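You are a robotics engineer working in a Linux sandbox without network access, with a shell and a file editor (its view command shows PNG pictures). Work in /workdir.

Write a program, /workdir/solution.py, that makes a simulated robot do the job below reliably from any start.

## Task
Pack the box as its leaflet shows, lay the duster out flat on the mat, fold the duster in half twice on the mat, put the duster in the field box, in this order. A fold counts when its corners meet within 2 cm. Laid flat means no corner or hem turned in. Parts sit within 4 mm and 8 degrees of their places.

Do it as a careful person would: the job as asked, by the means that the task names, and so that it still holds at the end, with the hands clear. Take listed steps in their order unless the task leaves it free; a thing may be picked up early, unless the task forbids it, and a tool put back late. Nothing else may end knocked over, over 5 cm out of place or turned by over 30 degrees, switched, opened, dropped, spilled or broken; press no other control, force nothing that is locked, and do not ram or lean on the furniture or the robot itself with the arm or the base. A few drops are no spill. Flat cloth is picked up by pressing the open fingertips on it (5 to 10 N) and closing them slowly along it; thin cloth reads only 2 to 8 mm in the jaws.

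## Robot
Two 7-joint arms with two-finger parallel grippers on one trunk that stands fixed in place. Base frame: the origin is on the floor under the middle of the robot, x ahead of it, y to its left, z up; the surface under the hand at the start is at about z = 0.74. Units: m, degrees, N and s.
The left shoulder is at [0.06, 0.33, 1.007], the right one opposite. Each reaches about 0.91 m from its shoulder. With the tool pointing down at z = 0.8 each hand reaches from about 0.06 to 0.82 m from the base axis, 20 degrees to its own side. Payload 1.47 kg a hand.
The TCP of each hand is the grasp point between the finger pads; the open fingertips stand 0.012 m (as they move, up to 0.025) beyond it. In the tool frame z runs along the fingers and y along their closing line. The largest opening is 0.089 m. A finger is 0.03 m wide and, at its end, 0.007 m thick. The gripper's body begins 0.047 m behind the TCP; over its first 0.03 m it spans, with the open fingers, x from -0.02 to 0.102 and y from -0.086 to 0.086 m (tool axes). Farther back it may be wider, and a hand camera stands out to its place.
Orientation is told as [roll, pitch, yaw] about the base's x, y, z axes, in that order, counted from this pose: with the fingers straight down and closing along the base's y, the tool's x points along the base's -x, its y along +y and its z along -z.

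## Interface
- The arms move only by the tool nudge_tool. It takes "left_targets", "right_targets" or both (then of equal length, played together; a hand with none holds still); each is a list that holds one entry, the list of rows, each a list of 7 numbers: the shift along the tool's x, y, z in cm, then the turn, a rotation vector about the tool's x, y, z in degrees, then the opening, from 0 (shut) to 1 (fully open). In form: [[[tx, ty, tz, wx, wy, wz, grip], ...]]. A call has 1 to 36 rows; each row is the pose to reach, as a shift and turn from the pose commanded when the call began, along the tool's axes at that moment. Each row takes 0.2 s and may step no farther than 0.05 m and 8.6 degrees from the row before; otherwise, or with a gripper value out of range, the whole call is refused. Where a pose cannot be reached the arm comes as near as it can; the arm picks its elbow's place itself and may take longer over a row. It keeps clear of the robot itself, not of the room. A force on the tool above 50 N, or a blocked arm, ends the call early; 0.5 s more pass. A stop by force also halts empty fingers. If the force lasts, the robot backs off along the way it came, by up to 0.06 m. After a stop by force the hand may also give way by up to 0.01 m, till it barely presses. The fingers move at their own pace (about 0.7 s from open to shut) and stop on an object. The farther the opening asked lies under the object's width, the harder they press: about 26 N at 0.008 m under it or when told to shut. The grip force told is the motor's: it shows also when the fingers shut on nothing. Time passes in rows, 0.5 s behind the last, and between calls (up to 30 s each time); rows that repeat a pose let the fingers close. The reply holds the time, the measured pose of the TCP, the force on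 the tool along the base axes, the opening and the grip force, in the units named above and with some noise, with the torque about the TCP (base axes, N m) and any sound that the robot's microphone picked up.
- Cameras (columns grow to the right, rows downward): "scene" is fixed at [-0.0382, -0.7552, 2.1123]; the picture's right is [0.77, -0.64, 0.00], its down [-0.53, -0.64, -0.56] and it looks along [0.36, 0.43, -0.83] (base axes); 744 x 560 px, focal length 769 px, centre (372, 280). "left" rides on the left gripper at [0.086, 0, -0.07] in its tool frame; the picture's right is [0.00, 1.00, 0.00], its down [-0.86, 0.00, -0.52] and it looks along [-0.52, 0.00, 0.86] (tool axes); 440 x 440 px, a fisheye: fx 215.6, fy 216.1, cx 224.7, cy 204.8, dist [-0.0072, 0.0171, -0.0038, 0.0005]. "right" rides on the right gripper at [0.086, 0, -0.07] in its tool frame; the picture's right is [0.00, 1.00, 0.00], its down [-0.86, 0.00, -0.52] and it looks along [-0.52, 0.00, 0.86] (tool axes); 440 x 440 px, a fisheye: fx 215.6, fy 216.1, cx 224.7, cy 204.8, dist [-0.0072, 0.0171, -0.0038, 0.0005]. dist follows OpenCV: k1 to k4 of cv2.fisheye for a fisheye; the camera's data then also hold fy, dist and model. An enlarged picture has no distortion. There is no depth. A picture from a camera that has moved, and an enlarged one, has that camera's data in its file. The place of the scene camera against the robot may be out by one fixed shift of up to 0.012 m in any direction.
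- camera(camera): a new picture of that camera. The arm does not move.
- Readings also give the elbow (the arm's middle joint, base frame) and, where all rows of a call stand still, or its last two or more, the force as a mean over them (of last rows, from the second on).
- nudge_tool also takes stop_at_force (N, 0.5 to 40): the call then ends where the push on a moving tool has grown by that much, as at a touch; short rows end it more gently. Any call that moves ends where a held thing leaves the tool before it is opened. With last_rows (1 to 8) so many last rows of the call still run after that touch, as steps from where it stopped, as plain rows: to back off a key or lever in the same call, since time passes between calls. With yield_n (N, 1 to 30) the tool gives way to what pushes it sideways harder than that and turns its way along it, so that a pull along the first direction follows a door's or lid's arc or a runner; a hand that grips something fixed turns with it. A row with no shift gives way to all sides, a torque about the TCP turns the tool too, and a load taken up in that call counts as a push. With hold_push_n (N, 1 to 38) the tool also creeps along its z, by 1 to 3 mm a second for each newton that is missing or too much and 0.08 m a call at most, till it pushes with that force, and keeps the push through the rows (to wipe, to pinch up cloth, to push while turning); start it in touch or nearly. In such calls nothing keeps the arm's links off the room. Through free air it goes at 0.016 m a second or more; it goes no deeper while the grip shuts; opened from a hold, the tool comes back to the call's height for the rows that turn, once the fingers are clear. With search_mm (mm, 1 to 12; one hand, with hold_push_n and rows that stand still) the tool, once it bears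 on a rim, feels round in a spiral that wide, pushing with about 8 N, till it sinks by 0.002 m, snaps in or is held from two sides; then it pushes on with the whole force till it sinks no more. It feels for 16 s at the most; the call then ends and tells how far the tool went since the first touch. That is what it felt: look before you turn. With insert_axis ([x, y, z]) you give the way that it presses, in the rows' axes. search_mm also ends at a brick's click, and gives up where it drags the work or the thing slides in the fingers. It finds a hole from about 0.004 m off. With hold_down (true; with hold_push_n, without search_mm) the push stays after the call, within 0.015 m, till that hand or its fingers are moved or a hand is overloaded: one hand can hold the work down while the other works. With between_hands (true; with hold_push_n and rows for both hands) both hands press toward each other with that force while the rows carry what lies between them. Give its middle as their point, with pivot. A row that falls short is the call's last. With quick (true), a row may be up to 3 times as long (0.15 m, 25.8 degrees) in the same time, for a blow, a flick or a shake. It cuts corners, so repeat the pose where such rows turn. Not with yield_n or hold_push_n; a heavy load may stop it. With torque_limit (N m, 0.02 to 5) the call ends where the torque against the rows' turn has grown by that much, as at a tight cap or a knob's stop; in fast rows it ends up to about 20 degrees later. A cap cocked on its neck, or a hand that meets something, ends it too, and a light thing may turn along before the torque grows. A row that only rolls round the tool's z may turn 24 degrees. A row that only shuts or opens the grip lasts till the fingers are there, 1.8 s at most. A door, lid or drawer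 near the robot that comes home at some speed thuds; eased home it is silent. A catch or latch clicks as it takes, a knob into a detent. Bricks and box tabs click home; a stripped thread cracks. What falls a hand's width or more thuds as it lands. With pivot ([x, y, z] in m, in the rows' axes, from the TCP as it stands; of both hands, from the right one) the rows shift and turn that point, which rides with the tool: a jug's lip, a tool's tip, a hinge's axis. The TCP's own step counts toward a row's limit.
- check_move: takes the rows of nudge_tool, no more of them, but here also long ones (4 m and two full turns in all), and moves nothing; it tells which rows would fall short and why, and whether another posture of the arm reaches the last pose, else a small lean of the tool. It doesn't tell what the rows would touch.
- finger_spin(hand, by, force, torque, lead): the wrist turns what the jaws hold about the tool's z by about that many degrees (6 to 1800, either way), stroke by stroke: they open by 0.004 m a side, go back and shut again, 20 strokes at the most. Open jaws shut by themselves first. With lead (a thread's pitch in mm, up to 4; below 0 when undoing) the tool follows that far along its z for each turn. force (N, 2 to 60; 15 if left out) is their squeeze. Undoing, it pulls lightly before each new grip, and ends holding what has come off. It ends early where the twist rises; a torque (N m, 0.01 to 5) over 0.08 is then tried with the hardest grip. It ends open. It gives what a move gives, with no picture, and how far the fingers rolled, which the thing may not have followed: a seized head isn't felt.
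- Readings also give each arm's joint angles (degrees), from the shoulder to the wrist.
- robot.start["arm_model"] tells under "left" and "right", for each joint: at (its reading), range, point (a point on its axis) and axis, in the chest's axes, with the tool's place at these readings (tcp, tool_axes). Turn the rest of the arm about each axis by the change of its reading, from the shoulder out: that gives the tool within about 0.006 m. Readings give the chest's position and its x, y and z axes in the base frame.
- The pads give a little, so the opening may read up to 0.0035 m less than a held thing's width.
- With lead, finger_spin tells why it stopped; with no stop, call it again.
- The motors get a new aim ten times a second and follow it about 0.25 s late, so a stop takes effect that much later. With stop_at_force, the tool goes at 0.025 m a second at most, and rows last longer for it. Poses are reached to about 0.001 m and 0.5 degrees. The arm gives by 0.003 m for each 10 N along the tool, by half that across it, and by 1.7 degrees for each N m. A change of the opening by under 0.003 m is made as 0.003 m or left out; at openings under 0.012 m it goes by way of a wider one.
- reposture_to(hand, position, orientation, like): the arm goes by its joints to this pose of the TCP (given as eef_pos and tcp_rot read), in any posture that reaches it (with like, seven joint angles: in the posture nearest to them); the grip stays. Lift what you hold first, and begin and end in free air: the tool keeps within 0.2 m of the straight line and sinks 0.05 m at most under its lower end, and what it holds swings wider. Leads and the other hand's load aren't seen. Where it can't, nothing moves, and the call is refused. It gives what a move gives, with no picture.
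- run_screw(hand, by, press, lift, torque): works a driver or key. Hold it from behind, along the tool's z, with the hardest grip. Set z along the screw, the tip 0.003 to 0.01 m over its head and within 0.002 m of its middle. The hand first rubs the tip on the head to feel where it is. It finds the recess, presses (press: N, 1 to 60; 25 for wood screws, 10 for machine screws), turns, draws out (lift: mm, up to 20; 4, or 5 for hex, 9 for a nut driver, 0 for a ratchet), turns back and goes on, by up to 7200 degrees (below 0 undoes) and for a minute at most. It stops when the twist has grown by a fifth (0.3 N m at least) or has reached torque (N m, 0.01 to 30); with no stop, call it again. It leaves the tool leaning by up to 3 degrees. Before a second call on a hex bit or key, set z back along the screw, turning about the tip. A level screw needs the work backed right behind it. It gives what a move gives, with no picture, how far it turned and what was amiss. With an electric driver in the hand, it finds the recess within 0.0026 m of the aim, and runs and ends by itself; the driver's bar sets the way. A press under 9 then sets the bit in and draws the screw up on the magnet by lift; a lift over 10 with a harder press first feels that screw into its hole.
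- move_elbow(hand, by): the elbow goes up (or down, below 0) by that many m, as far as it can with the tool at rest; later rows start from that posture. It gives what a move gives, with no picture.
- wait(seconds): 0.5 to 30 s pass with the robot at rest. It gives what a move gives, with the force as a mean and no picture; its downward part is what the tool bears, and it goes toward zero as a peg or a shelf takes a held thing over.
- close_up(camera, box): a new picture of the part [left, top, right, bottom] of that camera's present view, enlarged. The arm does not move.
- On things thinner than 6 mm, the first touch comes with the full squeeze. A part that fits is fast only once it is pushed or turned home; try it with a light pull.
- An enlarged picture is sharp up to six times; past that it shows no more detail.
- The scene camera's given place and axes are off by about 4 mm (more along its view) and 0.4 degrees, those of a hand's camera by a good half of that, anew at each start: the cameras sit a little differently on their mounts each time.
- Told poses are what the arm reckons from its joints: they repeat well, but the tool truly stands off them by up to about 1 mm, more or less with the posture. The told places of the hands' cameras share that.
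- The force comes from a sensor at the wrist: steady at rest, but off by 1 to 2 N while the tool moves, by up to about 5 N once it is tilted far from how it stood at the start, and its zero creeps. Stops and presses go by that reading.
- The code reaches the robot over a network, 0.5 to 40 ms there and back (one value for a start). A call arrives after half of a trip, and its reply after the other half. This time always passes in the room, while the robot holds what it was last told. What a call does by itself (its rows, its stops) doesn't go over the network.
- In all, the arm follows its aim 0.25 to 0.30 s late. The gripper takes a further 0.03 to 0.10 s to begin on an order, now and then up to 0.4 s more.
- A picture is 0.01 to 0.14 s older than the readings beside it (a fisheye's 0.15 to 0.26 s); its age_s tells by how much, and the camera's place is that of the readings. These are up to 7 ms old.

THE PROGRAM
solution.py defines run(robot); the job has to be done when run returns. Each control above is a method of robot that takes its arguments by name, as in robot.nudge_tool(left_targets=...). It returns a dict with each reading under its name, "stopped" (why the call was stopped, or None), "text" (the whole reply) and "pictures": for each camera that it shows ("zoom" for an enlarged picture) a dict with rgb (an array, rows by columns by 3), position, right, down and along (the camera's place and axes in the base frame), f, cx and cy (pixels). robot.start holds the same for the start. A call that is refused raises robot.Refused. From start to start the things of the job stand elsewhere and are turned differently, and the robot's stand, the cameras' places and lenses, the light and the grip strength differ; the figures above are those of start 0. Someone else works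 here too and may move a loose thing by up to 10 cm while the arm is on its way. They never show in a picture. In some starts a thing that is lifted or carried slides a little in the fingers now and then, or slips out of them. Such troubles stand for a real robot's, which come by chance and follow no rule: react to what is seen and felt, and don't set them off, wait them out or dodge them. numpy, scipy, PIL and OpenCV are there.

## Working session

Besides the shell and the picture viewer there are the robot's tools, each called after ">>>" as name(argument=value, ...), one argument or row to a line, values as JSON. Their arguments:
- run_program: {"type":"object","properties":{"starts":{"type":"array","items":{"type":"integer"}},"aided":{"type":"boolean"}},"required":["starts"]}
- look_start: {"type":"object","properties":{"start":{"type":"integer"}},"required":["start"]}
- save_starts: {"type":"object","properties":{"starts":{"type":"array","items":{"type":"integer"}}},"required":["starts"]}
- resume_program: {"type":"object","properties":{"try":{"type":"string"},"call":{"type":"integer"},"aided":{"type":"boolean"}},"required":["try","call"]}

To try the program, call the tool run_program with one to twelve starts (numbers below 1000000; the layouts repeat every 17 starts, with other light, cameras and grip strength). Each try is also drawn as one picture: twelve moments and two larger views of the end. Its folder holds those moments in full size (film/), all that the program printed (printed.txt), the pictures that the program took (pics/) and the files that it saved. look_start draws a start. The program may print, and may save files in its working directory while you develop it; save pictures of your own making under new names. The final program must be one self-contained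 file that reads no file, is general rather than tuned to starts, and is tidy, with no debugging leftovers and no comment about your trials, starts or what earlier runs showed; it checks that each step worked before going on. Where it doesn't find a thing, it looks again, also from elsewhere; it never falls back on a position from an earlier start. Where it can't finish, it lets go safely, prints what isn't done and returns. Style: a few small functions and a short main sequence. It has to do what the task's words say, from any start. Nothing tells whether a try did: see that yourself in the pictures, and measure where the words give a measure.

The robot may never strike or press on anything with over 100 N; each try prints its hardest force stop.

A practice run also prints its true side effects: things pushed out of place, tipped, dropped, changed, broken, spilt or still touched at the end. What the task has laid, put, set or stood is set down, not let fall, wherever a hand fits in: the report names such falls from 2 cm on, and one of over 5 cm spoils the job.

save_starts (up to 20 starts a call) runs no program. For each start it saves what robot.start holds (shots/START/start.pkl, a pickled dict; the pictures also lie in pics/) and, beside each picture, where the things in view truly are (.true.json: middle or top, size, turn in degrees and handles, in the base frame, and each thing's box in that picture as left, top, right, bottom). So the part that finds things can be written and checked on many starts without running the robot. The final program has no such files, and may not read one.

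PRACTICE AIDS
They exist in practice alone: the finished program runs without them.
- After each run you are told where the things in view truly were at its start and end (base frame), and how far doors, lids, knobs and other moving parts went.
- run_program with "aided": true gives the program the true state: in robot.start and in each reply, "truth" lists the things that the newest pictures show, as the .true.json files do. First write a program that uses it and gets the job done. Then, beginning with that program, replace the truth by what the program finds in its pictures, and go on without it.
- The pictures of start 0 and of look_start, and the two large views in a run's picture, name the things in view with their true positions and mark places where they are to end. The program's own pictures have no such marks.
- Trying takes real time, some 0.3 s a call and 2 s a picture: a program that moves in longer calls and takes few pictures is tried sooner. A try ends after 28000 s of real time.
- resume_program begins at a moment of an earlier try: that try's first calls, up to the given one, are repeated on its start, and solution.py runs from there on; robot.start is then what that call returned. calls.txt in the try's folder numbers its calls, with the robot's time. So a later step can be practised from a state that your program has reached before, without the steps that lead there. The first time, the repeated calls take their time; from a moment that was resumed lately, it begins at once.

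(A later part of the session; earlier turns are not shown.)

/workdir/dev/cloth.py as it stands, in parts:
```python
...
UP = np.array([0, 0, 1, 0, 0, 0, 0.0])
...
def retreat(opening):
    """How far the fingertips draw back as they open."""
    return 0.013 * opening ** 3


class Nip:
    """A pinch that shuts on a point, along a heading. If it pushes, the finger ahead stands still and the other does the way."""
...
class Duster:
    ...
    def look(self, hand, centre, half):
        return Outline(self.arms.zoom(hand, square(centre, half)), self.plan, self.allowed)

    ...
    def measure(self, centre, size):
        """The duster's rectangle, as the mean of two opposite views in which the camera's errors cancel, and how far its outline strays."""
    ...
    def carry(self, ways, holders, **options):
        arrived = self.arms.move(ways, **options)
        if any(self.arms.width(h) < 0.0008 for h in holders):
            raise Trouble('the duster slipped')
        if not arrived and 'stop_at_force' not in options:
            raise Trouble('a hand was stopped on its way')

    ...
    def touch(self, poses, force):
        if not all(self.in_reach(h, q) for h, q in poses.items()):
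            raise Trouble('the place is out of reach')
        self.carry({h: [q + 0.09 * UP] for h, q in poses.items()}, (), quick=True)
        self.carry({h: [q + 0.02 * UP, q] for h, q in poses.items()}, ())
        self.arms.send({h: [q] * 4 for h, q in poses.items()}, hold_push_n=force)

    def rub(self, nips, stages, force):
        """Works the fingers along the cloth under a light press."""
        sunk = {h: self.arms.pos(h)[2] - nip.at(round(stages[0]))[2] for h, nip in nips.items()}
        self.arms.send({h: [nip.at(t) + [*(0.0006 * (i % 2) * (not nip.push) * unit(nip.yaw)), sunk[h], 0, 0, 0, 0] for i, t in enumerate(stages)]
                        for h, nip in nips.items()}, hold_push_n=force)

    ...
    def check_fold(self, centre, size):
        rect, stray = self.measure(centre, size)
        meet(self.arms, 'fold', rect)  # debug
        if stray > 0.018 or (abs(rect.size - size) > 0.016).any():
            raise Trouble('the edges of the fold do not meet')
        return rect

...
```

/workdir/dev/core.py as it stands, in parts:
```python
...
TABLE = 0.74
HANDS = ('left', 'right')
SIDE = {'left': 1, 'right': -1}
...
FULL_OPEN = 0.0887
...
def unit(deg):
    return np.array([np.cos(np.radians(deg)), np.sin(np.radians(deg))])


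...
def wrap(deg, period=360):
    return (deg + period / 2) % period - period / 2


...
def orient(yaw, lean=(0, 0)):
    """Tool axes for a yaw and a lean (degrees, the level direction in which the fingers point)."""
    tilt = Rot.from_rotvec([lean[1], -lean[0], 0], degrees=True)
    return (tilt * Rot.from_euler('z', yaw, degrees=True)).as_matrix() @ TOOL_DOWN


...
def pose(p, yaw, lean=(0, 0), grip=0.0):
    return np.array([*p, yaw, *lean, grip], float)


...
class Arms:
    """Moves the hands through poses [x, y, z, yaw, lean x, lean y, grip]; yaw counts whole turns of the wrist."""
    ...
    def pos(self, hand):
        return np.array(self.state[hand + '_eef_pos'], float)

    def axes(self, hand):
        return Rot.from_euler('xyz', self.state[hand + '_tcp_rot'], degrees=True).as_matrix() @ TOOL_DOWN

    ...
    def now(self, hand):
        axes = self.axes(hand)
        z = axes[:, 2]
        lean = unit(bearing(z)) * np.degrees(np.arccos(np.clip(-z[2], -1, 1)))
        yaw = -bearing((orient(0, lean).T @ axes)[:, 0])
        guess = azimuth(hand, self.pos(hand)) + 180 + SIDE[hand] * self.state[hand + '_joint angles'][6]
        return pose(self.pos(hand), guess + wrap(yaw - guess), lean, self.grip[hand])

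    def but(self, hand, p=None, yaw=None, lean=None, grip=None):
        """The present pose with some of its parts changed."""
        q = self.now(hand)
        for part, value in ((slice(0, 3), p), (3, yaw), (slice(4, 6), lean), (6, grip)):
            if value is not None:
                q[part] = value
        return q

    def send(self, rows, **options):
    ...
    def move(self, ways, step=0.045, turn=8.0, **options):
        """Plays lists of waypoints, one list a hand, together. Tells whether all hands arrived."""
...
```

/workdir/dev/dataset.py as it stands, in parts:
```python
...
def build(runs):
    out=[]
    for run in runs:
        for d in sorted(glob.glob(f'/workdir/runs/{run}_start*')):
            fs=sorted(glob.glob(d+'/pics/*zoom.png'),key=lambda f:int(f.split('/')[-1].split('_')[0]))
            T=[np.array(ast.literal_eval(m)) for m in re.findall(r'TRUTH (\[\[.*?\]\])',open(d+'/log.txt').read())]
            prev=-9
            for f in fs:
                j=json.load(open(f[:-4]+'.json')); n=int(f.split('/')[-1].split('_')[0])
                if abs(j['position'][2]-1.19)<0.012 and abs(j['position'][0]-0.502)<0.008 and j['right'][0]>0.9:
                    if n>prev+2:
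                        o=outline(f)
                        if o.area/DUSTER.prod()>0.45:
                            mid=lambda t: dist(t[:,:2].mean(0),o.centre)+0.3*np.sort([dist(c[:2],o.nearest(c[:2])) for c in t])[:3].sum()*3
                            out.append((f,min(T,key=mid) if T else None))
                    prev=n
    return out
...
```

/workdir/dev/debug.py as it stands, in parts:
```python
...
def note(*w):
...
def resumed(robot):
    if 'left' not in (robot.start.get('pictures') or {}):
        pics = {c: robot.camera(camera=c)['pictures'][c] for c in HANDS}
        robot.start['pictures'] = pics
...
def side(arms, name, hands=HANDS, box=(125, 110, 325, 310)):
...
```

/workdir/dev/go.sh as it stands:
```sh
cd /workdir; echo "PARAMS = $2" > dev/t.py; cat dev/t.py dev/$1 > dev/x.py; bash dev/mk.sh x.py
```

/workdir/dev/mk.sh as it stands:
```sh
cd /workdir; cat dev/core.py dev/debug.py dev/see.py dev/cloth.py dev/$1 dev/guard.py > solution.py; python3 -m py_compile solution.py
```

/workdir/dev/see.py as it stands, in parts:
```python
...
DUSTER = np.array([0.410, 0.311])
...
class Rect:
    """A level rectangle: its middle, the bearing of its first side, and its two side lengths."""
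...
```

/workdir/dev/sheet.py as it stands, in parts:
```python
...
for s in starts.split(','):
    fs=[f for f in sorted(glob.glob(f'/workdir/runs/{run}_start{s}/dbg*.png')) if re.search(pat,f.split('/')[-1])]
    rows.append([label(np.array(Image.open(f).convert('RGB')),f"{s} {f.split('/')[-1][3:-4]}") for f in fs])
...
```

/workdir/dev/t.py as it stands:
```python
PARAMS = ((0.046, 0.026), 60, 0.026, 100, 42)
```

View /workdir/tmp/m.png

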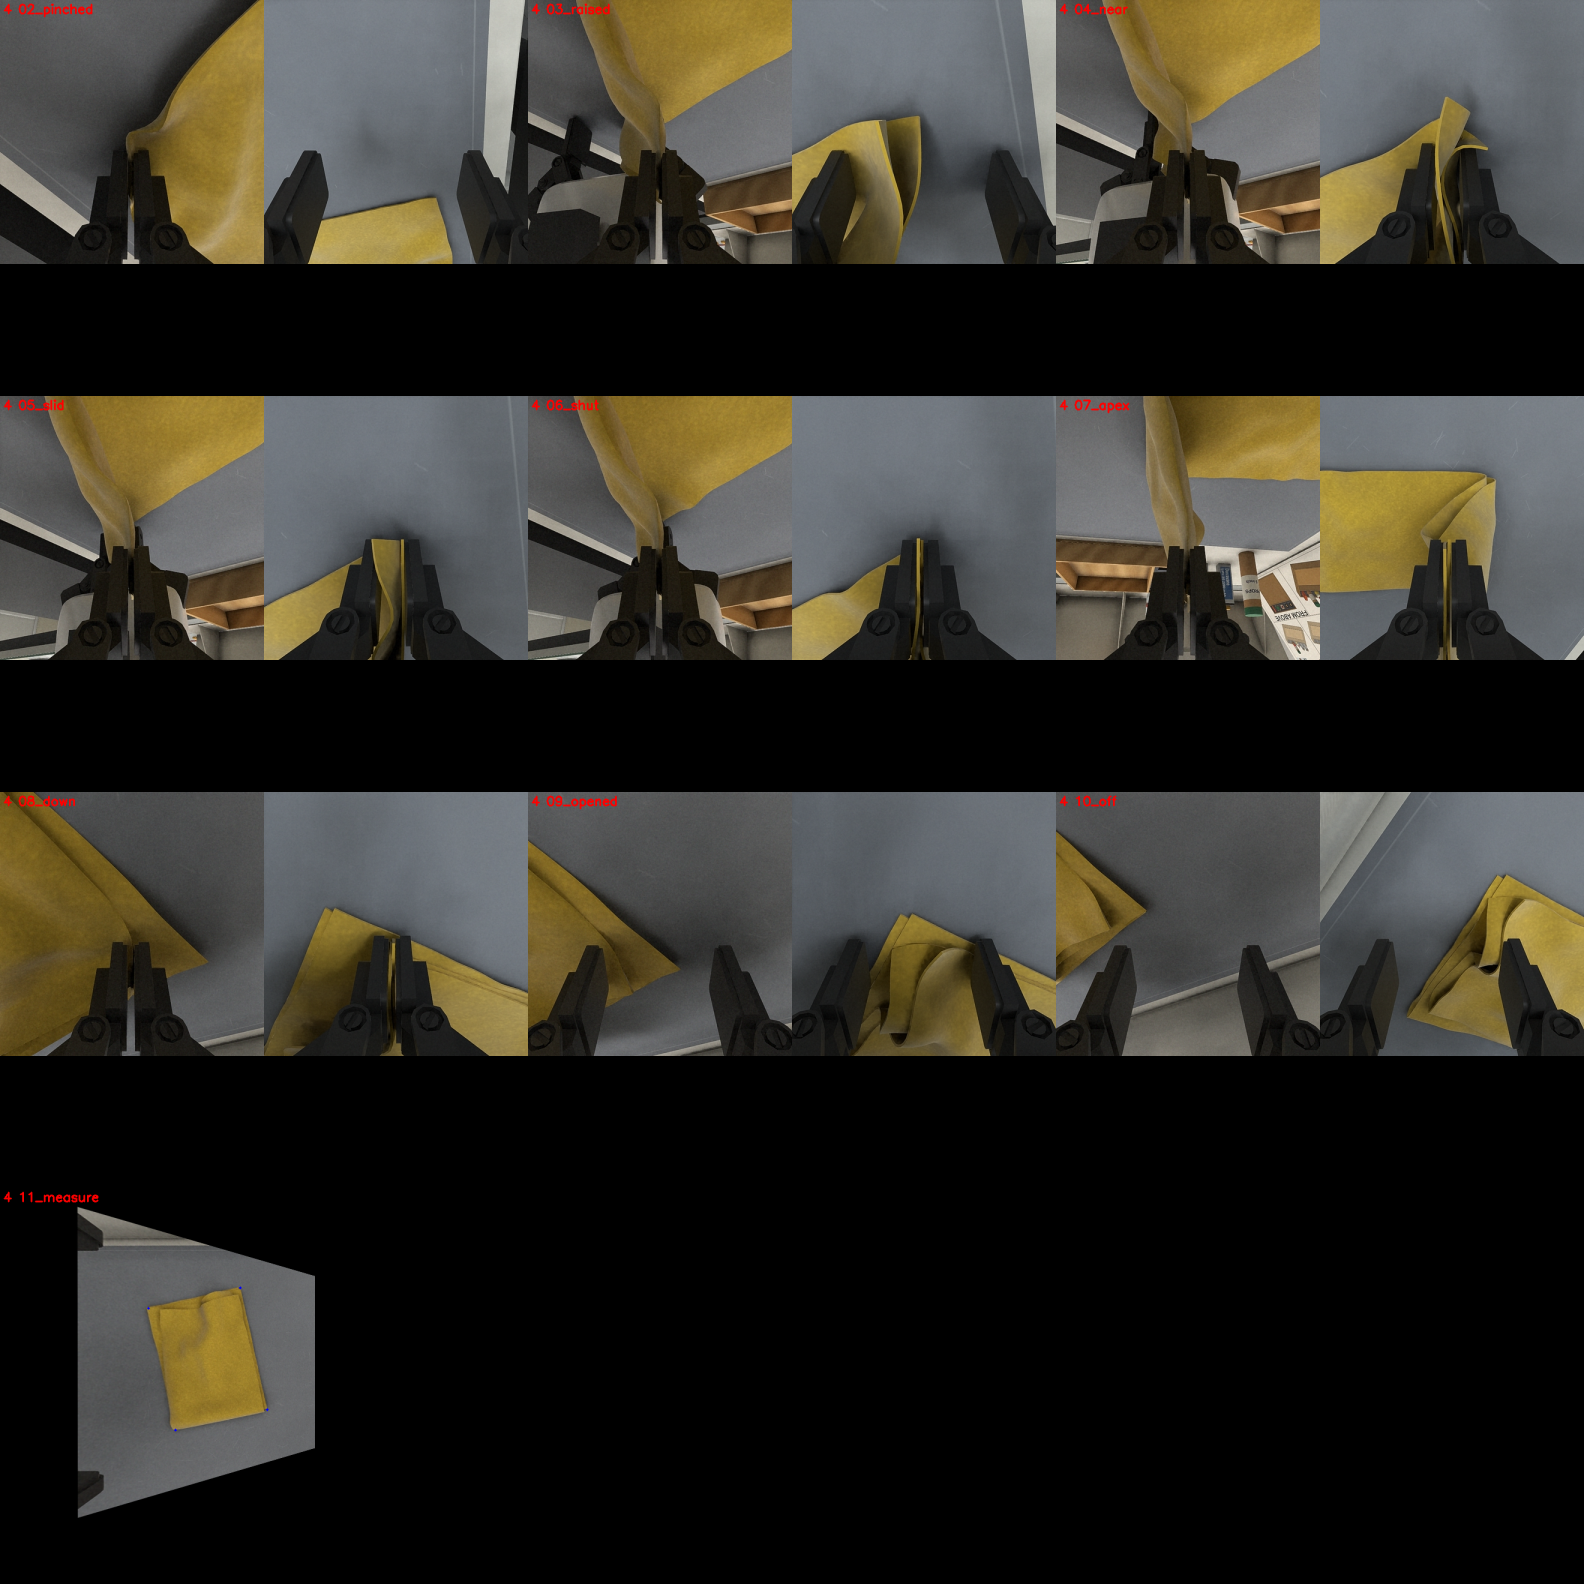

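```bash
cd /workdir/dev; cat > x9.py <<'EOF'


CAP = 999
def aim(point, yaw, lean=(0, 0), grip=0.0, offset=(0, 0)):
    """The pose that puts the fingertips (or a point this far beside their middle, in tool axes) at a point."""
    return pose(np.asarray(point) - orient(yaw, lean) @ [*offset, 0.024 - retreat(grip)], yaw, lean, grip)


def fold2(d, rect, pin, ryaw, R, ryaw2, delta):
    arms = d.arms
    along = wrap(rect.angle, 180)
    strip = Rect(*rect.centre, along, *rect.size)
    L, W = strip.size
    at = lambda u, v, z=0: np.array([*(strip.at(-1, -1) + [u, v] @ strip.axes), TABLE + z])
    way = lambda deg, n=1: n * unit(along + deg)
    note('SIDE T', at(0, 0), 'K', at(0, W), 'along', along)
    G, P, R = np.array([0.008, W]) + 0.03 * unit(delta - 90), np.array(pin), np.array(R)
    left = Nip(at(*G)[:2], along + delta - 90, along + 180 + delta, 0.5, True)
    arms.move({'right': [aim(at(0.02, -0.03, 0.12), along + 80, way(70, 0), 0.9)]}, quick=True) if 0 else None
    d.touch({'left': left.at(0)}, 6)
    d.rub({'left': left}, np.r_[np.linspace(0.1, 1, 10), 1], 6)
    side(arms, 'pinched', ['left'])
    b, n = unit(47), unit(137)
    foot, r = P + b * ((G - P) @ b), (G - P) @ n
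    def arc(a, more=0):
        return aim(at(*(foot + n * (r + more) * np.cos(np.radians(a))), (r + more) * np.sin(np.radians(a)) + 0.004), along + 180 + delta + (45 - delta) * min(1, a / 90), way(-135, min(25, 0.5 * a)))
    arms.move({'left': [arc(15, -0.004), arc(30, -0.004), arc(50, -0.004)]}, step=0.02)
    arms.move({'right': [aim(at(0.01, 0.0, 0.11), along + 70, (0, 0), 0.9)]}, quick=True)
    o = d.look('right', at(0.02, 0.02), (0.07, 0.07))
    T = o.rim[np.argmin(o.rim @ way(40))]
    shift = (T - at(0, 0)[:2]) @ strip.axes.T
    note('SIDE shift', shift)
    def rq(p, z, yaw, g=0):
        return aim(at(*p, z), along + yaw, (0, 0), g, (0, -g * FULL_OPEN / 2))
    P, Rs = P + shift, R + shift
    arms.move({'right': [rq(P, 0.05, ryaw, 0.75), rq(P, 0.005, ryaw, 0.75)]}, step=0.03)
    arms.send({'right': [rq(P, 0.005, ryaw, 0.75)] * 4}, hold_push_n=3)
    z0 = arms.pos('right')[2] - rq(P, 0, ryaw, 0.75)[2]
    arms.move({'left': [arc(70, -0.002), arc(90, 0), arc(100, 0)]}, step=0.02)
    side(arms, 'raised', ['right'])
    arms.send({'right': [rq(P, z0 + 0.001, ryaw, g) for g in np.r_[np.linspace(0.65, 0.2, 5), 0.2]]})
    side(arms, 'near', ['right'])
    arms.move({'right': [rq(P, z0 + 0.004, ryaw, 0.2), rq(Rs, z0 + 0.004, ryaw2, 0.15)], 'left': [arc(95, -0.002), arc(85, -0.008)]}, step=0.006)
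    side(arms, 'slid', ['right'])
    arms.move({'right': [arms.but('right', grip=0)]})
    side(arms, 'shut', ['right'])
    def swing(p, a, slack, z=0.008):
        r = L / 2 - p[0] + 0.003 - slack
        return L / 2 + r * np.cos(np.radians(a)), p[1], z + r * np.sin(np.radians(a))
    lq = lambda a, slack, yaw, lean, dv=0.004: aim(at(*swing(G - [0, dv], a, slack, 0.012)), along + yaw, way(yaw, lean))
    rr = lambda a, slack, yaw: aim(at(*swing(R, a, slack)), along + yaw)
    d.carry({'left': [lq(125, 0.04, 250, 30, 0.025), lq(90, 0.015, 270, 30, 0.01)], 'right': [rr(140, 0.04, 88), rr(90, 0.012, 90)]}, HANDS, step=0.025)
    side(arms, 'apex', ['right'])
    d.carry({'left': [lq(60, 0.015, 290, 25, 0.008), lq(35, 0.014, 305, 20, 0.008), lq(15, 0.009, 315, 15, 0.006), lq(0, 0, 320, 10)],
             'right': [rr(60, 0.012, 90), rr(35, 0.012, 90), rr(15, 0.008, 90), rr(0, 0, 90)]}, HANDS, step=0.02)
    side(arms, 'down')
    out = {'left': way(50), 'right': way(0)}
    arms.send({h: [arms.now(h) + [*(out[h] * t * FULL_OPEN / 2), -retreat(t), 0, 0, 0, t] for t in (0.15, 0.3, 0.45, 0.55, 0.55)] for h in HANDS})
    side(arms, 'opened')
    arms.move({h: [arms.now(h) + [*(out[h] * k), z, 0, 0, 0, 0] for k, z in ((0, 0.006), (0.022, 0.008))] for h in HANDS}, step=0.008)
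    side(arms, 'over', ['right'])
    arms.send({'right': [arms.now('right') - 0.008 * UP] * 8}, hold_push_n=12)
    side(arms, 'press', ['right'])
    arms.move({h: [arms.now(h) + 0.06 * UP] for h in HANDS})
    side(arms, 'off')
    return d.check_fold(strip.at(0.5, 0), DUSTER * 0.51)


def run(robot):
    resumed(robot)
    arms = Arms(robot)
    d = Duster(arms, [0.482, 0.024])
    r = Rect(0.4405, 0.072, 20.2, 0.416, 0.157)
    d.touch({h: Nip(r.at(0.7 * SIDE[h], -0.7), 110, 200).at(1) for h in HANDS}, 4)
    arms.send({h: [arms.now(h) + [0.006 * t * (h == 'right'), -(0.08 if h == 'left' else 0.03) * t, 0, 0, 0, 0, 0] for t in np.linspace(0.2, 1, 5)] for h in HANDS}, hold_push_n=4)
    arms.move({h: [arms.now(h) + 0.1 * UP] for h in HANDS})
    r, _ = d.measure(np.array([0.45, 0.02]), DUSTER * [1, 0.51])
    fold2(d, r, *PARAMS)
EOF
bash go.sh x9.py "((0.048, 0.024), 62, (0.038, 0.005), 88, 25)"
```

```text
(no output)
```

>>> resume_program(
  try="020_start4",
  call=83,
  aided=true,
)

```text
start 4: the program ran to its end; ended at 214 s after 51 calls; force stops 0; side effects: none; picture: runs/034_start4/film.png
truly, at the start (base frame, m): flight pack middle [0.573, -0.399, 0.795], turned -76.0 degrees; flight pack middle [0.629, -0.392, 0.795], turned -90.0 degrees; glue bottle middle [0.649, -0.498, 0.791], turned 60.0 degrees; propeller tube middle [0.657, -0.307, 0.807], turned -171.0 degrees; cell checker middle [0.582, -0.488, 0.778], turned 131.0 degrees; duster middle [0.688, 0.021, 0.763], its own corners [[0.624, 0.107, 0.741], [0.597, 0.017, 0.748], [0.799, -0.068, 0.741], [0.64, 0.078, 0.784]], 18% lying open; mat top [0.482, 0.024, 0.74], turned -90.0 degrees; field box top [0.343, -0.421, 0.746], turned -90.0 degrees; field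 box middle [0.375, -0.421, 0.763], turned -90.0 degrees; field box leaflet middle [0.861, -0.318, 0.873], turned -95.0 degrees; teal t-shirt middle [0.881, 0.114, 0.779], its own corners (two of the hem, then the upper outer ends) [[0.8, 0.119, 0.746], [0.876, 0.137, 0.745], [0.897, 0.015, 0.745], [0.82, 0.187, 0.747]], the middle of its top edge [0.973, 0.061, 0.746], 17% lying open; laundry tub middle [0.872, 0.104, 0.782], turned -90.0 degrees; folded teal t-shirt middle [0.378, 0.461, 0.771], turned -89.0 degrees; folded teal t-shirt middle [0.376, 0.453, 0.75], turned -91.0 degrees
truly, at the end (base frame, m): flight pack middle [0.573, -0.399, 0.795], turned -76.0 degrees; flight pack middle [0.629, -0.392, 0.795], turned -90.0 degrees; glue bottle middle [0.649, -0.498, 0.791], turned 60.0 degrees; propeller tube middle [0.657, -0.307, 0.807], turned -171.0 degrees; cell checker middle [0.582, -0.488, 0.778], turned 131.0 degrees; duster middle [0.567, 0.034, 0.745], its own corners [[0.66, -0.015, 0.741], [0.653, -0.022, 0.741], [0.685, -0.034, 0.741], [0.679, -0.034, 0.75]], 27% lying open; mat top [0.482, 0.024, 0.74], turned -90.0 degrees; field box top [0.343, -0.421, 0.746], turned -90.0 degrees; field box middle [0.375, -0.421, 0.763], turned -90.0 degrees; teal t-shirt middle [0.881, 0.114, 0.779], its own corners (two of the hem, then the upper outer ends) [[0.8, 0.119, 0.746], [0.876, 0.137, 0.745], [0.897, 0.015, 0.745], [0.82, 0.187, 0.747]], the middle of its top edge [0.973, 0.061, 0.746], 17% lying open; laundry tub middle [0.872, 0.104, 0.782], turned -90.0 degrees; carton of horns middle [0.937, 0.02, 1.236], turned -90.0 degrees
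EXC <run_path>.Trouble: the edges of the fold do not meet
```

```bash
cd /workdir; cat > dev/flow.py <<'EOF'
import sys,glob,re,cv2,numpy as np
r=sorted(glob.glob('/workdir/runs/*'))[-1] if len(sys.argv)<4 else glob.glob('/workdir/runs/'+sys.argv[3])[0]
pat=sys.argv[1]; H=int(sys.argv[2]); W=1600
rows=[[]]; x=0
for f in sorted(glob.glob(r+'/dbg*.png')):
    n=f.split('/')[-1][3:-4]
    if not re.search(pat,n): continue
    im=cv2.imread(f); im=cv2.resize(im,(im.shape[1]*H//im.shape[0],H),interpolation=cv2.INTER_AREA)
    cv2.putText(im,n,(3,14),0,0.5,(0,0,255),1)
    if x+im.shape[1]>W: rows.append([]); x=0
    rows[-1].append(im); x+=im.shape[1]
cv2.imwrite('/workdir/tmp/m.png',np.vstack([np.hstack(q+[np.zeros((H,W-sum(i.shape[1] for i in q),3),np.uint8)]) for q in rows]))
EOF
cat > dev/see1.sh <<'EOF'
cd /workdir; r=$(ls -d runs/* | tail -1); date; echo $r; grep -E "^SIDE|^TOUCH|^TRIAL|STAGE|NOTE|Error|Trouble" $r/log.txt | sed 's/np.float64//g' | cut -c1-250; python3 dev/flow.py "${1:-.}" ${2:-266}
EOF
bash dev/see1.sh '^(0[2-9]|1)'; grep -E "rows" runs/034_start4/log.txt | cut -c1-260 | tail -9 | head -5
```

```text
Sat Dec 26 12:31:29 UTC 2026
runs/034_start4
SIDE T [ 0.269 -0.093  0.74 ] K [0.24  0.063 0.74 ] along 10.771037819445453
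SIDE pinched {'left': 0.0027, 'right': 0.0884} [[0.666, -0.014, 0.741], [0.662, -0.018, 0.744], [0.266, -0.094, 0.745], [0.274, -0.088, 0.741]]
SIDE shift [ 0.001 -0.   ]
SIDE raised {'left': 0.0027, 'right': 0.0664} [[0.666, -0.014, 0.741], [0.662, -0.018, 0.744], [0.278, -0.098, 0.764], [0.273, -0.083, 0.746]]
SIDE near {'left': 0.0027, 'right': 0.0172} [[0.666, -0.014, 0.741], [0.662, -0.018, 0.744], [0.283, -0.103, 0.764], [0.278, -0.083, 0.752]]
SIDE slid {'left': 0.0027, 'right': 0.0136} [[0.665, -0.013, 0.742], [0.66, -0.017, 0.745], [0.303, -0.121, 0.768], [0.291, -0.109, 0.756]]
SIDE shut {'left': 0.0027, 'right': 0.0027} [[0.66, -0.014, 0.741], [0.654, -0.02, 0.745], [0.313, -0.118, 0.771], [0.299, -0.11, 0.76]]
SIDE apex {'left': 0.0027, 'right': 0.0024} [[0.66, -0.014, 0.741], [0.654, -0.02, 0.745], [0.473, -0.082, 0.929], [0.466, -0.077, 0.916]]
SIDE down {'left': 0.004, 'right': 0.0027} [[0.66, -0.014, 0.741], [0.654, -0.02, 0.741], [0.64, -0.045, 0.777], [0.633, -0.044, 0.764]]
SIDE opened {'left': 0.0484, 'right': 0.0488} [[0.661, -0.014, 0.741], [0.654, -0.021, 0.741], [0.682, -0.025, 0.761], [0.66, -0.034, 0.77]]
SIDE over {'left': 0.0484, 'right': 0.0488} [[0.661, -0.014, 0.741], [0.654, -0.021, 0.741], [0.683, -0.031, 0.741], [0.68, -0.033, 0.75]]
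SIDE press {'left': 0.0484, 'right': 0.0496} [[0.661, -0.014, 0.74], [0.654, -0.021, 0.741], [0.685, -0.034, 0.741], [0.68, -0.031, 0.752]]
SIDE off {'left': 0.0484, 'right': 0.0484} [[0.66, -0.015, 0.741], [0.653, -0.022, 0.741], [0.685, -0.034, 0.741], [0.679, -0.034, 0.75]]
STAGE fold 214 s [0.216 0.164] d [9, 10, 28, 30, 31, 34] top 0.76 open 0.27
    raise Trouble('the edges of the fold do not meet')
<run_path>.Trouble: the edges of the fold do not meet
  [114s sim 196.6] 10 rows l [0.444, 0.0753, 0.9429] [-0.3, -29.9, -79.2] F [-0.3, -2.1, 0.4] w 0.0027 e [0.13, 0.45, 1.27] q7 133 | r [0.4665, -0.049, 0.9279] [0.1, 0.1, 100.9] F [-0.5, 2.1, 0.0] w 0.0024 e [0.12, -0.26, 1.29] q7 109
  [133s sim 200.9] 16 rows l [0.6226, 0.103, 0.7769] [-0.6, -10.3, -29.5] F [-0.8, -5.3, 3.2] w 0.004 e [0.2, 0.13, 1.17] q7 137 | r [0.6334, -0.0165, 0.7745] [-0.3, -0.2, 100.9] F [0.5, 3.8, 2.5] w 0.0027 e [0.25, -0.15, 1.15] q7 92
  [142s sim 202.6] 5 rows l [0.6344, 0.1284, 0.7738] [-0.1, -10.3, -29.0] F [-0.2, -0.2, 0.0] w 0.0484 e [0.21, 0.13, 1.17] q7 135 | r [0.6561, -0.0144, 0.77] [0.0, 0.1, 100.9] F [-0.3, -0.4, 0.6] w 0.0488 e [0.27, -0.15, 1.12] q7 93
  [150s sim 204.0] 4 rows l [0.6454, 0.1475, 0.782] [-0.1, -10.3, -29.0] F [-0.2, -0.2, -0.2] w 0.0484 e [0.22, 0.14, 1.17] q7 134 | r [0.6781, -0.011, 0.7781] [0.0, 0.1, 100.9] F [-0.2, -0.4, 0.4] w 0.0488 e [0.29, -0.16, 1.1] q7 94
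  [157s sim 206.2] 8 rows l [0.6451, 0.1473, 0.782] [-0.1, -10.3, -29.0] F [-0.2, 0.0, -0.2] w 0.0484 e [0.22, 0.14, 1.17] q7 134 | r [0.6795, -0.0096, 0.7671] [0.1, -0.1, 101.0] F [-2.2, -0.9, 11.9] w 0.0496 e [0.29, -0.16, 1.09] q7 94
```

View /workdir/tmp/m.png

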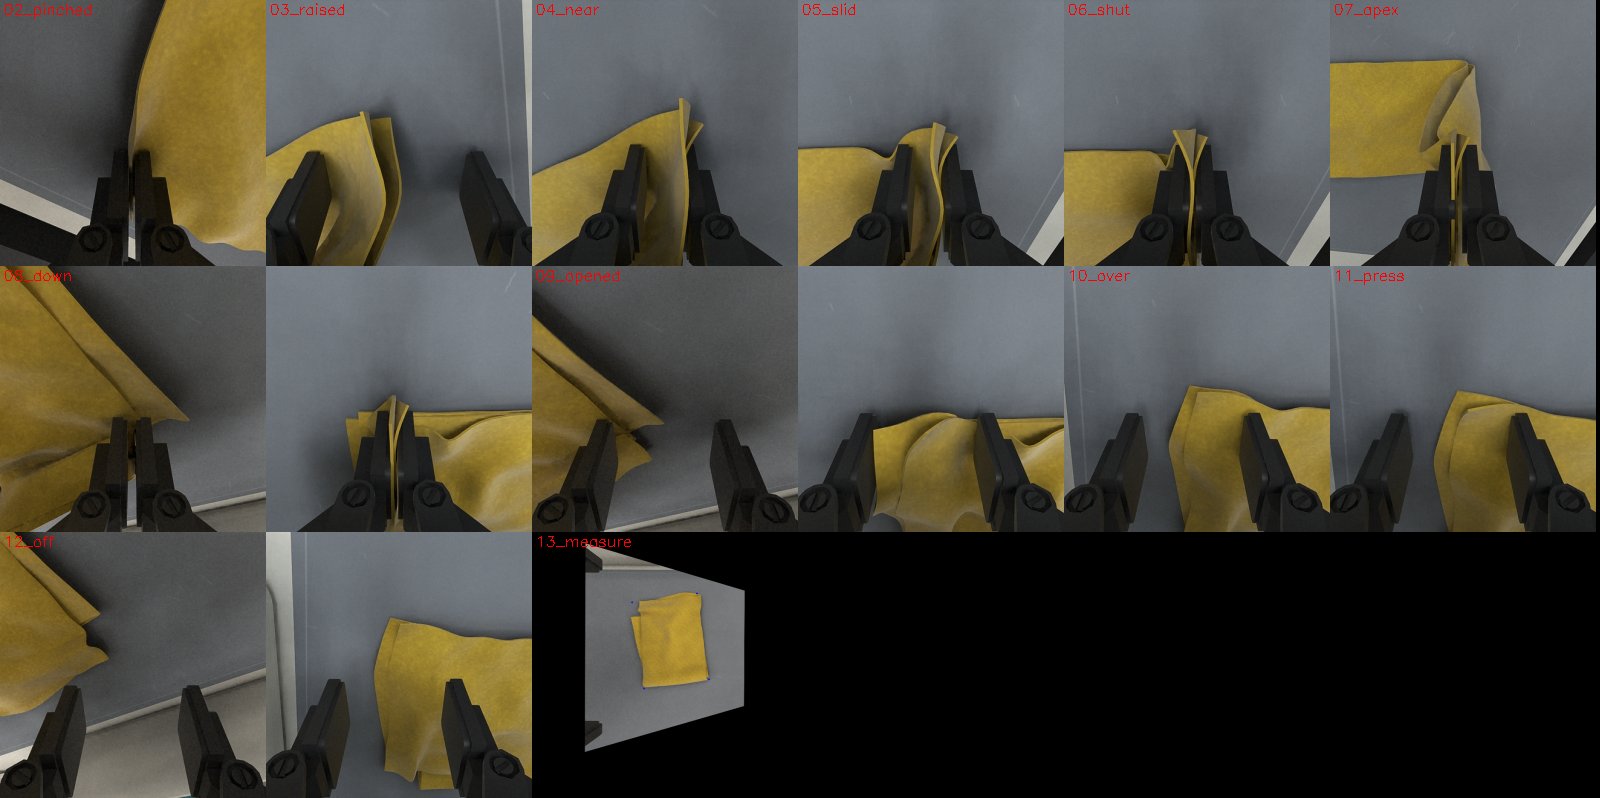

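```bash
cd /workdir/dev; cat > x10.py <<'EOF'


CAP = 999
def aim(point, yaw, lean=(0, 0), grip=0.0, offset=(0, 0)):
    """The pose that puts the fingertips (or a point this far beside their middle, in tool axes) at a point."""
    return pose(np.asarray(point) - orient(yaw, lean) @ [*offset, 0.024 - retreat(grip)], yaw, lean, grip)


def fold2(d, rect, pin, ryaw, slide, delta, alpha):
    arms = d.arms
    along = wrap(rect.angle, 180)
    strip = Rect(*rect.centre, along, *rect.size)
    L, W = strip.size
    at = lambda u, v, z=0: np.array([*(strip.at(-1, -1) + [u, v] @ strip.axes), TABLE + z])
    way = lambda deg, n=1: n * unit(along + deg)
    note('SIDE T', at(0, 0), 'K', at(0, W), 'along', along, 'far', at(L, 0))
    G, P = np.array([0.008, W]) + 0.03 * unit(delta - 90), np.array(pin)
    left = Nip(at(*G)[:2], along + delta - 90, along + 180 + delta, 0.5, True)
    d.touch({'left': left.at(0)}, 6)
    d.rub({'left': left}, np.r_[np.linspace(0.1, 1, 10), 1], 6)
    b, n = unit(alpha), unit(alpha + 90)
    foot, r = P + b * ((G - P) @ b), (G - P) @ n
    def arc(a, more=0, far=False, z=0.004):
        u, v = foot + n * (r + more) * np.cos(np.radians(a))
        yaw = 180 + delta + (alpha - delta) * min(1, a / 90)
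        if far:
            u, yaw = L - u, min(540 - yaw, 322)
        return aim(at(u, v, (r + more) * np.sin(np.radians(a)) + z), along + yaw, way(yaw, min(25, 5 + 0.5 * a)))
    arms.move({'left': [arc(15, -0.004), arc(30, -0.004), arc(50, -0.004)]}, step=0.02)
    arms.move({'right': [aim(at(0.01, 0.0, 0.11), along + 70, (0, 0), 0.9)]}, quick=True)
    o = d.look('right', at(0.02, 0.02), (0.07, 0.07))
    T = o.rim[np.argmin(o.rim @ way(40))]
    shift = (T - at(0, 0)[:2]) @ strip.axes.T
    note('SIDE shift', shift)
    def rq(p, z, yaw, g=0, finger=-1):
        return aim(at(*p, z), along + yaw, (0, 0), g, (0, finger * g * FULL_OPEN / 2))
    R = P - slide * unit(ryaw)
    Ps, Rs = P + shift, R + shift
    arms.move({'right': [rq(Ps, 0.05, ryaw, 0.85), rq(Ps, 0.005, ryaw, 0.85)]}, step=0.03)
    arms.send({'right': [rq(Ps, 0.005, ryaw, 0.85)] * 4}, hold_push_n=3)
    z0 = arms.pos('right')[2] - rq(P, 0, ryaw, 0.85)[2]
    arms.move({'left': [arc(70, -0.002), arc(90, 0), arc(100, 0)]}, step=0.02)
    side(arms, 'raised', ['right'])
    arms.send({'right': [rq(Ps, z0 + 0.001, ryaw, g) for g in np.r_[np.linspace(0.72, 0.16, 6), 0.16]]})
    side(arms, 'near', ['right'])
    arms.move({'right': [rq(Ps, z0 + 0.005, ryaw, 0.16), rq(Rs, z0 + 0.005, ryaw, 0.16)]}, step=0.006)
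    side(arms, 'slid', ['right'])
    arms.move({'right': [rq(Rs, z0 + 0.005, ryaw, 0.03), rq(Rs, z0 + 0.005, ryaw, 0)]})
    side(arms, 'shut', ['right'])
    def swing(p, a, slack, z=0.008):
        r = L / 2 - p[0] - slack
        return L / 2 + r * np.cos(np.radians(a)), p[1], z + r * np.sin(np.radians(a))
    rr = lambda a, slack, yaw: aim(at(*swing(R, a, slack)), along + yaw)
    def lq(a, slack, dv, dz, yaw, lean=30):
        u, v, z = swing(R, a, slack)
        return aim(at(u + dv * np.tan(np.radians(270 - yaw)) * 0.8, v + dv, z + dz), along + yaw, way(yaw, lean))
    d.carry({'left': [lq(135, 0.045, 0.085, 0.06, 247), lq(90, 0.025, 0.105, 0.035, 270)], 'right': [rr(135, 0.045, 72), rr(90, 0.025, 90)]}, HANDS, step=0.025)
    side(arms, 'apex', ['right'])
    d.carry({'left': [lq(55, 0.02, 0.098, 0.04, 288), lq(25, 0.012, 0.085, 0.06, 302), arc(85, -0.004, True, 0.008)],
             'right': [rr(55, 0.02, 102), rr(25, 0.012, 113), rr(0, 0, 180 - ryaw)]}, HANDS, step=0.02)
    side(arms, 'down', ['right'])
    arms.send({'right': [arms.now('right')] * 3}, hold_push_n=3)
    out = {'left': way(50), 'right': way(90 - ryaw)}
    opening = lambda h, ts: [arms.now(h) + [*(out[h] * t * FULL_OPEN / 2), -retreat(t), 0, 0, 0, t] for t in ts]
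    arms.send({'right': opening('right', (0.15, 0.3, 0.45, 0.6, 0.75, 0.85, 0.85))})
    side(arms, 'opened', ['right'])
    arms.move({'left': [arc(a, -0.003, True, 0.01) for a in (60, 40, 20, 0)]}, step=0.02)
    side(arms, 'laid')
    arms.send({'left': opening('left', (0.15, 0.3, 0.45, 0.45))})
    out['right'] = way(-10)
    arms.move({h: [arms.now(h) + [*(out[h] * k), z, 0, 0, 0, 0] for k, z in ((0, 0.006), (0.022, 0.008))] for h in HANDS}, step=0.008)
    side(arms, 'over')
    arms.send({'right': [arms.now('right') - 0.008 * UP] * 8}, hold_push_n=12)
    arms.move({h: [arms.now(h) + 0.06 * UP] for h in HANDS})
    side(arms, 'off')
    return d.check_fold(strip.at(0.5, 0), DUSTER * 0.51)


def run(robot):
    resumed(robot)
    arms = Arms(robot)
    d = Duster(arms, [0.482, 0.024])
    r = Rect(0.4405, 0.072, 20.2, 0.416, 0.157)
    d.touch({h: Nip(r.at(0.7 * SIDE[h], -0.7), 110, 200).at(1) for h in HANDS}, 4)
    arms.send({h: [arms.now(h) + [0.006 * t * (h == 'right'), -(0.08 if h == 'left' else 0.03) * t, 0, 0, 0, 0, 0] for t in np.linspace(0.2, 1, 5)] for h in HANDS}, hold_push_n=4)
    arms.move({h: [arms.now(h) + 0.1 * UP] for h in HANDS})
    r, _ = d.measure(np.array([0.45, 0.02]), DUSTER * [1, 0.51])
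    fold2(d, r, *PARAMS)
EOF
bash go.sh x10.py "((0.054, 0.021), 60, 0.026, 25, 52)"
```

```text
(no output)
```

>>> resume_program(
  try="020_start4",
  call=83,
  aided=true,
)

```text
start 4: the program ran to its end; ended at 217 s after 53 calls; force stops 0; side effects: none; picture: runs/035_start4/film.png
truly, at the start (base frame, m): flight pack middle [0.573, -0.399, 0.795], turned -76.0 degrees; flight pack middle [0.629, -0.392, 0.795], turned -90.0 degrees; glue bottle middle [0.649, -0.498, 0.791], turned 60.0 degrees; propeller tube middle [0.657, -0.307, 0.807], turned -171.0 degrees; cell checker middle [0.582, -0.488, 0.778], turned 131.0 degrees; duster middle [0.688, 0.021, 0.763], its own corners [[0.624, 0.107, 0.741], [0.597, 0.017, 0.748], [0.799, -0.068, 0.741], [0.64, 0.078, 0.784]], 18% lying open; mat top [0.482, 0.024, 0.74], turned -90.0 degrees; field box top [0.343, -0.421, 0.746], turned -90.0 degrees; field box middle [0.375, -0.421, 0.763], turned -90.0 degrees; field box leaflet middle [0.861, -0.318, 0.873], turned -95.0 degrees; teal t-shirt middle [0.881, 0.114, 0.779], its own corners (two of the hem, then the upper outer ends) [[0.8, 0.119, 0.746], [0.876, 0.137, 0.745], [0.897, 0.015, 0.745], [0.82, 0.187, 0.747]], the middle of its top edge [0.973, 0.061, 0.746], 17% lying open; laundry tub middle [0.872, 0.104, 0.782], turned -90.0 degrees; folded teal t-shirt middle [0.378, 0.461, 0.771], turned -89.0 degrees; folded teal t-shirt middle [0.376, 0.453, 0.75], turned -91.0 degrees
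truly, at the end (base frame, m): flight pack middle [0.573, -0.399, 0.795], turned -76.0 degrees; flight pack middle [0.629, -0.392, 0.795], turned -90.0 degrees; glue bottle middle [0.649, -0.498, 0.791], turned 60.0 degrees; propeller tube middle [0.657, -0.307, 0.807], turned -171.0 degrees; cell checker middle [0.582, -0.488, 0.778], turned 131.0 degrees; duster middle [0.558, 0.039, 0.746], its own corners [[0.668, -0.016, 0.741], [0.664, -0.021, 0.744], [0.669, -0.011, 0.744], [0.661, -0.021, 0.75]], 25% lying open; mat top [0.482, 0.024, 0.74], turned -90.0 degrees; field box top [0.343, -0.421, 0.746], turned -90.0 degrees; field box middle [0.375, -0.421, 0.763], turned -90.0 degrees; teal t-shirt middle [0.881, 0.114, 0.779], its own corners (two of the hem, then the upper outer ends) [[0.8, 0.119, 0.746], [0.876, 0.137, 0.745], [0.897, 0.015, 0.745], [0.82, 0.187, 0.747]], the middle of its top edge [0.973, 0.061, 0.746], 17% lying open; laundry tub middle [0.872, 0.104, 0.782], turned -90.0 degrees; carton of horns middle [0.937, 0.02, 1.236], turned -90.0 degrees
```

```bash
cd /workdir; bash dev/see1.sh '^(0[2-9]|1)'; grep -E "rows" runs/035_start4/log.txt | cut -c1-260 | tail -13 | head -9
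```

```text
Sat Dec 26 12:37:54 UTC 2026
runs/035_start4
SIDE T [ 0.268 -0.093  0.74 ] K [0.239 0.063 0.74 ] along 10.594278200095573 far [ 0.667 -0.018  0.74 ]
SIDE shift [0.002 0.004]
SIDE raised {'left': 0.0024, 'right': 0.0748} [[0.666, -0.015, 0.741], [0.662, -0.02, 0.744], [0.278, -0.083, 0.777], [0.27, -0.068, 0.751]]
SIDE near {'left': 0.0024, 'right': 0.014} [[0.666, -0.015, 0.741], [0.662, -0.02, 0.744], [0.288, -0.094, 0.78], [0.286, -0.076, 0.768]]
SIDE slid {'left': 0.0024, 'right': 0.0144} [[0.666, -0.015, 0.741], [0.662, -0.02, 0.744], [0.301, -0.105, 0.774], [0.291, -0.096, 0.766]]
SIDE shut {'left': 0.0024, 'right': 0.0027} [[0.666, -0.015, 0.741], [0.662, -0.02, 0.744], [0.302, -0.108, 0.778], [0.303, -0.101, 0.766]]
SIDE apex {'left': 0.0024, 'right': 0.0027} [[0.666, -0.015, 0.741], [0.662, -0.02, 0.744], [0.473, -0.082, 0.914], [0.471, -0.076, 0.903]]
SIDE down {'left': 0.0024, 'right': 0.0027} [[0.667, -0.015, 0.741], [0.663, -0.019, 0.743], [0.644, -0.047, 0.778], [0.64, -0.044, 0.766]]
SIDE opened {'left': 0.0024, 'right': 0.0756} [[0.667, -0.017, 0.741], [0.662, -0.021, 0.743], [0.658, -0.023, 0.765], [0.638, -0.039, 0.769]]
  NOTE ['left hand out of reach, approached as far as the arm can: row 1 (row 1: joint 1, 7 at its end (1 is at the shoulder); short by 0.017 m and 4.0 degrees']
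SIDE laid {'left': 0.0024, 'right': 0.0756} [[0.667, -0.017, 0.741], [0.662, -0.021, 0.743], [0.658, -0.023, 0.765], [0.638, -0.039, 0.769]]
SIDE over {'left': 0.0396, 'right': 0.0756} [[0.667, -0.017, 0.741], [0.662, -0.021, 0.744], [0.664, -0.013, 0.743], [0.66, -0.022, 0.76]]
SIDE off {'left': 0.0396, 'right': 0.0756} [[0.668, -0.016, 0.741], [0.664, -0.021, 0.744], [0.669, -0.011, 0.744], [0.661, -0.021, 0.75]]
STAGE fold 217 s [0.201 0.16 ] d [5, 6, 7, 11, 12, 14] top 0.781 open 0.25
  [106s sim 193.9] 2 rows l [0.3668, -0.0023, 0.8575] [-0.1, -24.8, -117.5] F [-0.1, 0.1, 0.0] w 0.0024 e [0.21, 0.4, 1.25] q7 110 | r [0.31, -0.0821, 0.7729] [0.1, 0.0, 71.0] F [-0.1, -0.3, 0.8] w 0.0027 e [0.1, -0.28, 1.3] q7 151
  [123s sim 196.3] 9 rows l [0.4459, 0.0588, 0.9417] [0.0, -30.1, -79.5] F [-0.5, -0.6, -0.2] w 0.0024 e [0.13, 0.44, 1.27] q7 132 | r [0.4679, -0.0558, 0.9092] [-0.1, 0.2, 100.2] F [-0.3, 0.1, 0.1] w 0.0027 e [0.12, -0.25, 1.29] q7 108
  [144s sim 199.6] 13 rows l [0.558, 0.0508, 0.8596] [-0.4, -25.0, -39.8] F [-0.4, 0.3, 0.0] w 0.0024 e [0.2, 0.32, 1.27] q7 176 | r [0.6269, -0.0276, 0.7729] [-0.1, -0.2, 130.7] F [0.0, -0.4, 2.3] w 0.0027 e [0.25, -0.16, 1.16] q7 63
  [150s sim 200.8] 3 rows l [0.5577, 0.0507, 0.8595] [-0.4, -25.0, -39.9] F [-0.2, -0.1, -0.3] w 0.0024 e [0.2, 0.32, 1.27] q7 176 | r [0.627, -0.0275, 0.7726] [0.0, -0.2, 130.7] F [0.1, -0.4, 2.5] w 0.0027 e [0.25, -0.16, 1.16] q7 63
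  [158s sim 202.8] 7 rows l [0.5578, 0.0507, 0.8595] [-0.4, -25.0, -39.9] F [-0.2, 0.1, -0.2] w 0.0024 e [0.2, 0.32, 1.27] q7 176 | r [0.6552, -0.0029, 0.7634] [-0.2, 0.0, 130.7] F [-0.2, -0.4, 0.5] w 0.0756 e [0.27, -0.15, 1.12] q7 66
  [163s sim 203.5] 8 rows l [0.5578, 0.0507, 0.8595] [-0.4, -25.0, -39.9] F [-0.1, 0.0, -0.3] w 0.0024 e [0.2, 0.32, 1.27] q7 176 | r [0.6552, -0.003, 0.7635] [-0.2, 0.0, 130.7] F [-0.1, -0.3, 0.4] w 0.0756 e [0.27, -0.15, 1.12] q7 66
  [172s sim 205.0] 4 rows l [0.5674, 0.0676, 0.8586] [-0.4, -25.0, -39.9] F [-0.4, 0.0, -0.2] w 0.0396 e [0.2, 0.32, 1.27] q7 173 | r [0.6552, -0.003, 0.7635] [-0.2, 0.0, 130.7] F [-0.2, -0.3, 0.5] w 0.0756 e [0.27, -0.15, 1.12] q7 66
  [180s sim 207.1] 4 rows l [0.5786, 0.0869, 0.8662] [-0.4, -25.0, -39.9] F [-0.2, 0.0, -0.3] w 0.0396 e [0.2, 0.33, 1.27] q7 169 | r [0.6779, -0.0018, 0.7716] [-0.2, 0.0, 130.7] F [-0.2, -0.3, 0.5] w 0.0756 e [0.29, -0.16, 1.09] q7 66
  [192s sim 209.3] 8 rows l [0.5784, 0.0869, 0.8663] [-0.3, -25.0, -39.9] F [-0.2, 0.0, -0.3] w 0.0396 e [0.2, 0.33, 1.27] q7 169 | r [0.6784, -0.0013, 0.7589] [0.3, -0.2, 130.8] F [-3.4, -2.0, 11.9] w 0.0775 e [0.29, -0.16, 1.08] q7 66
```

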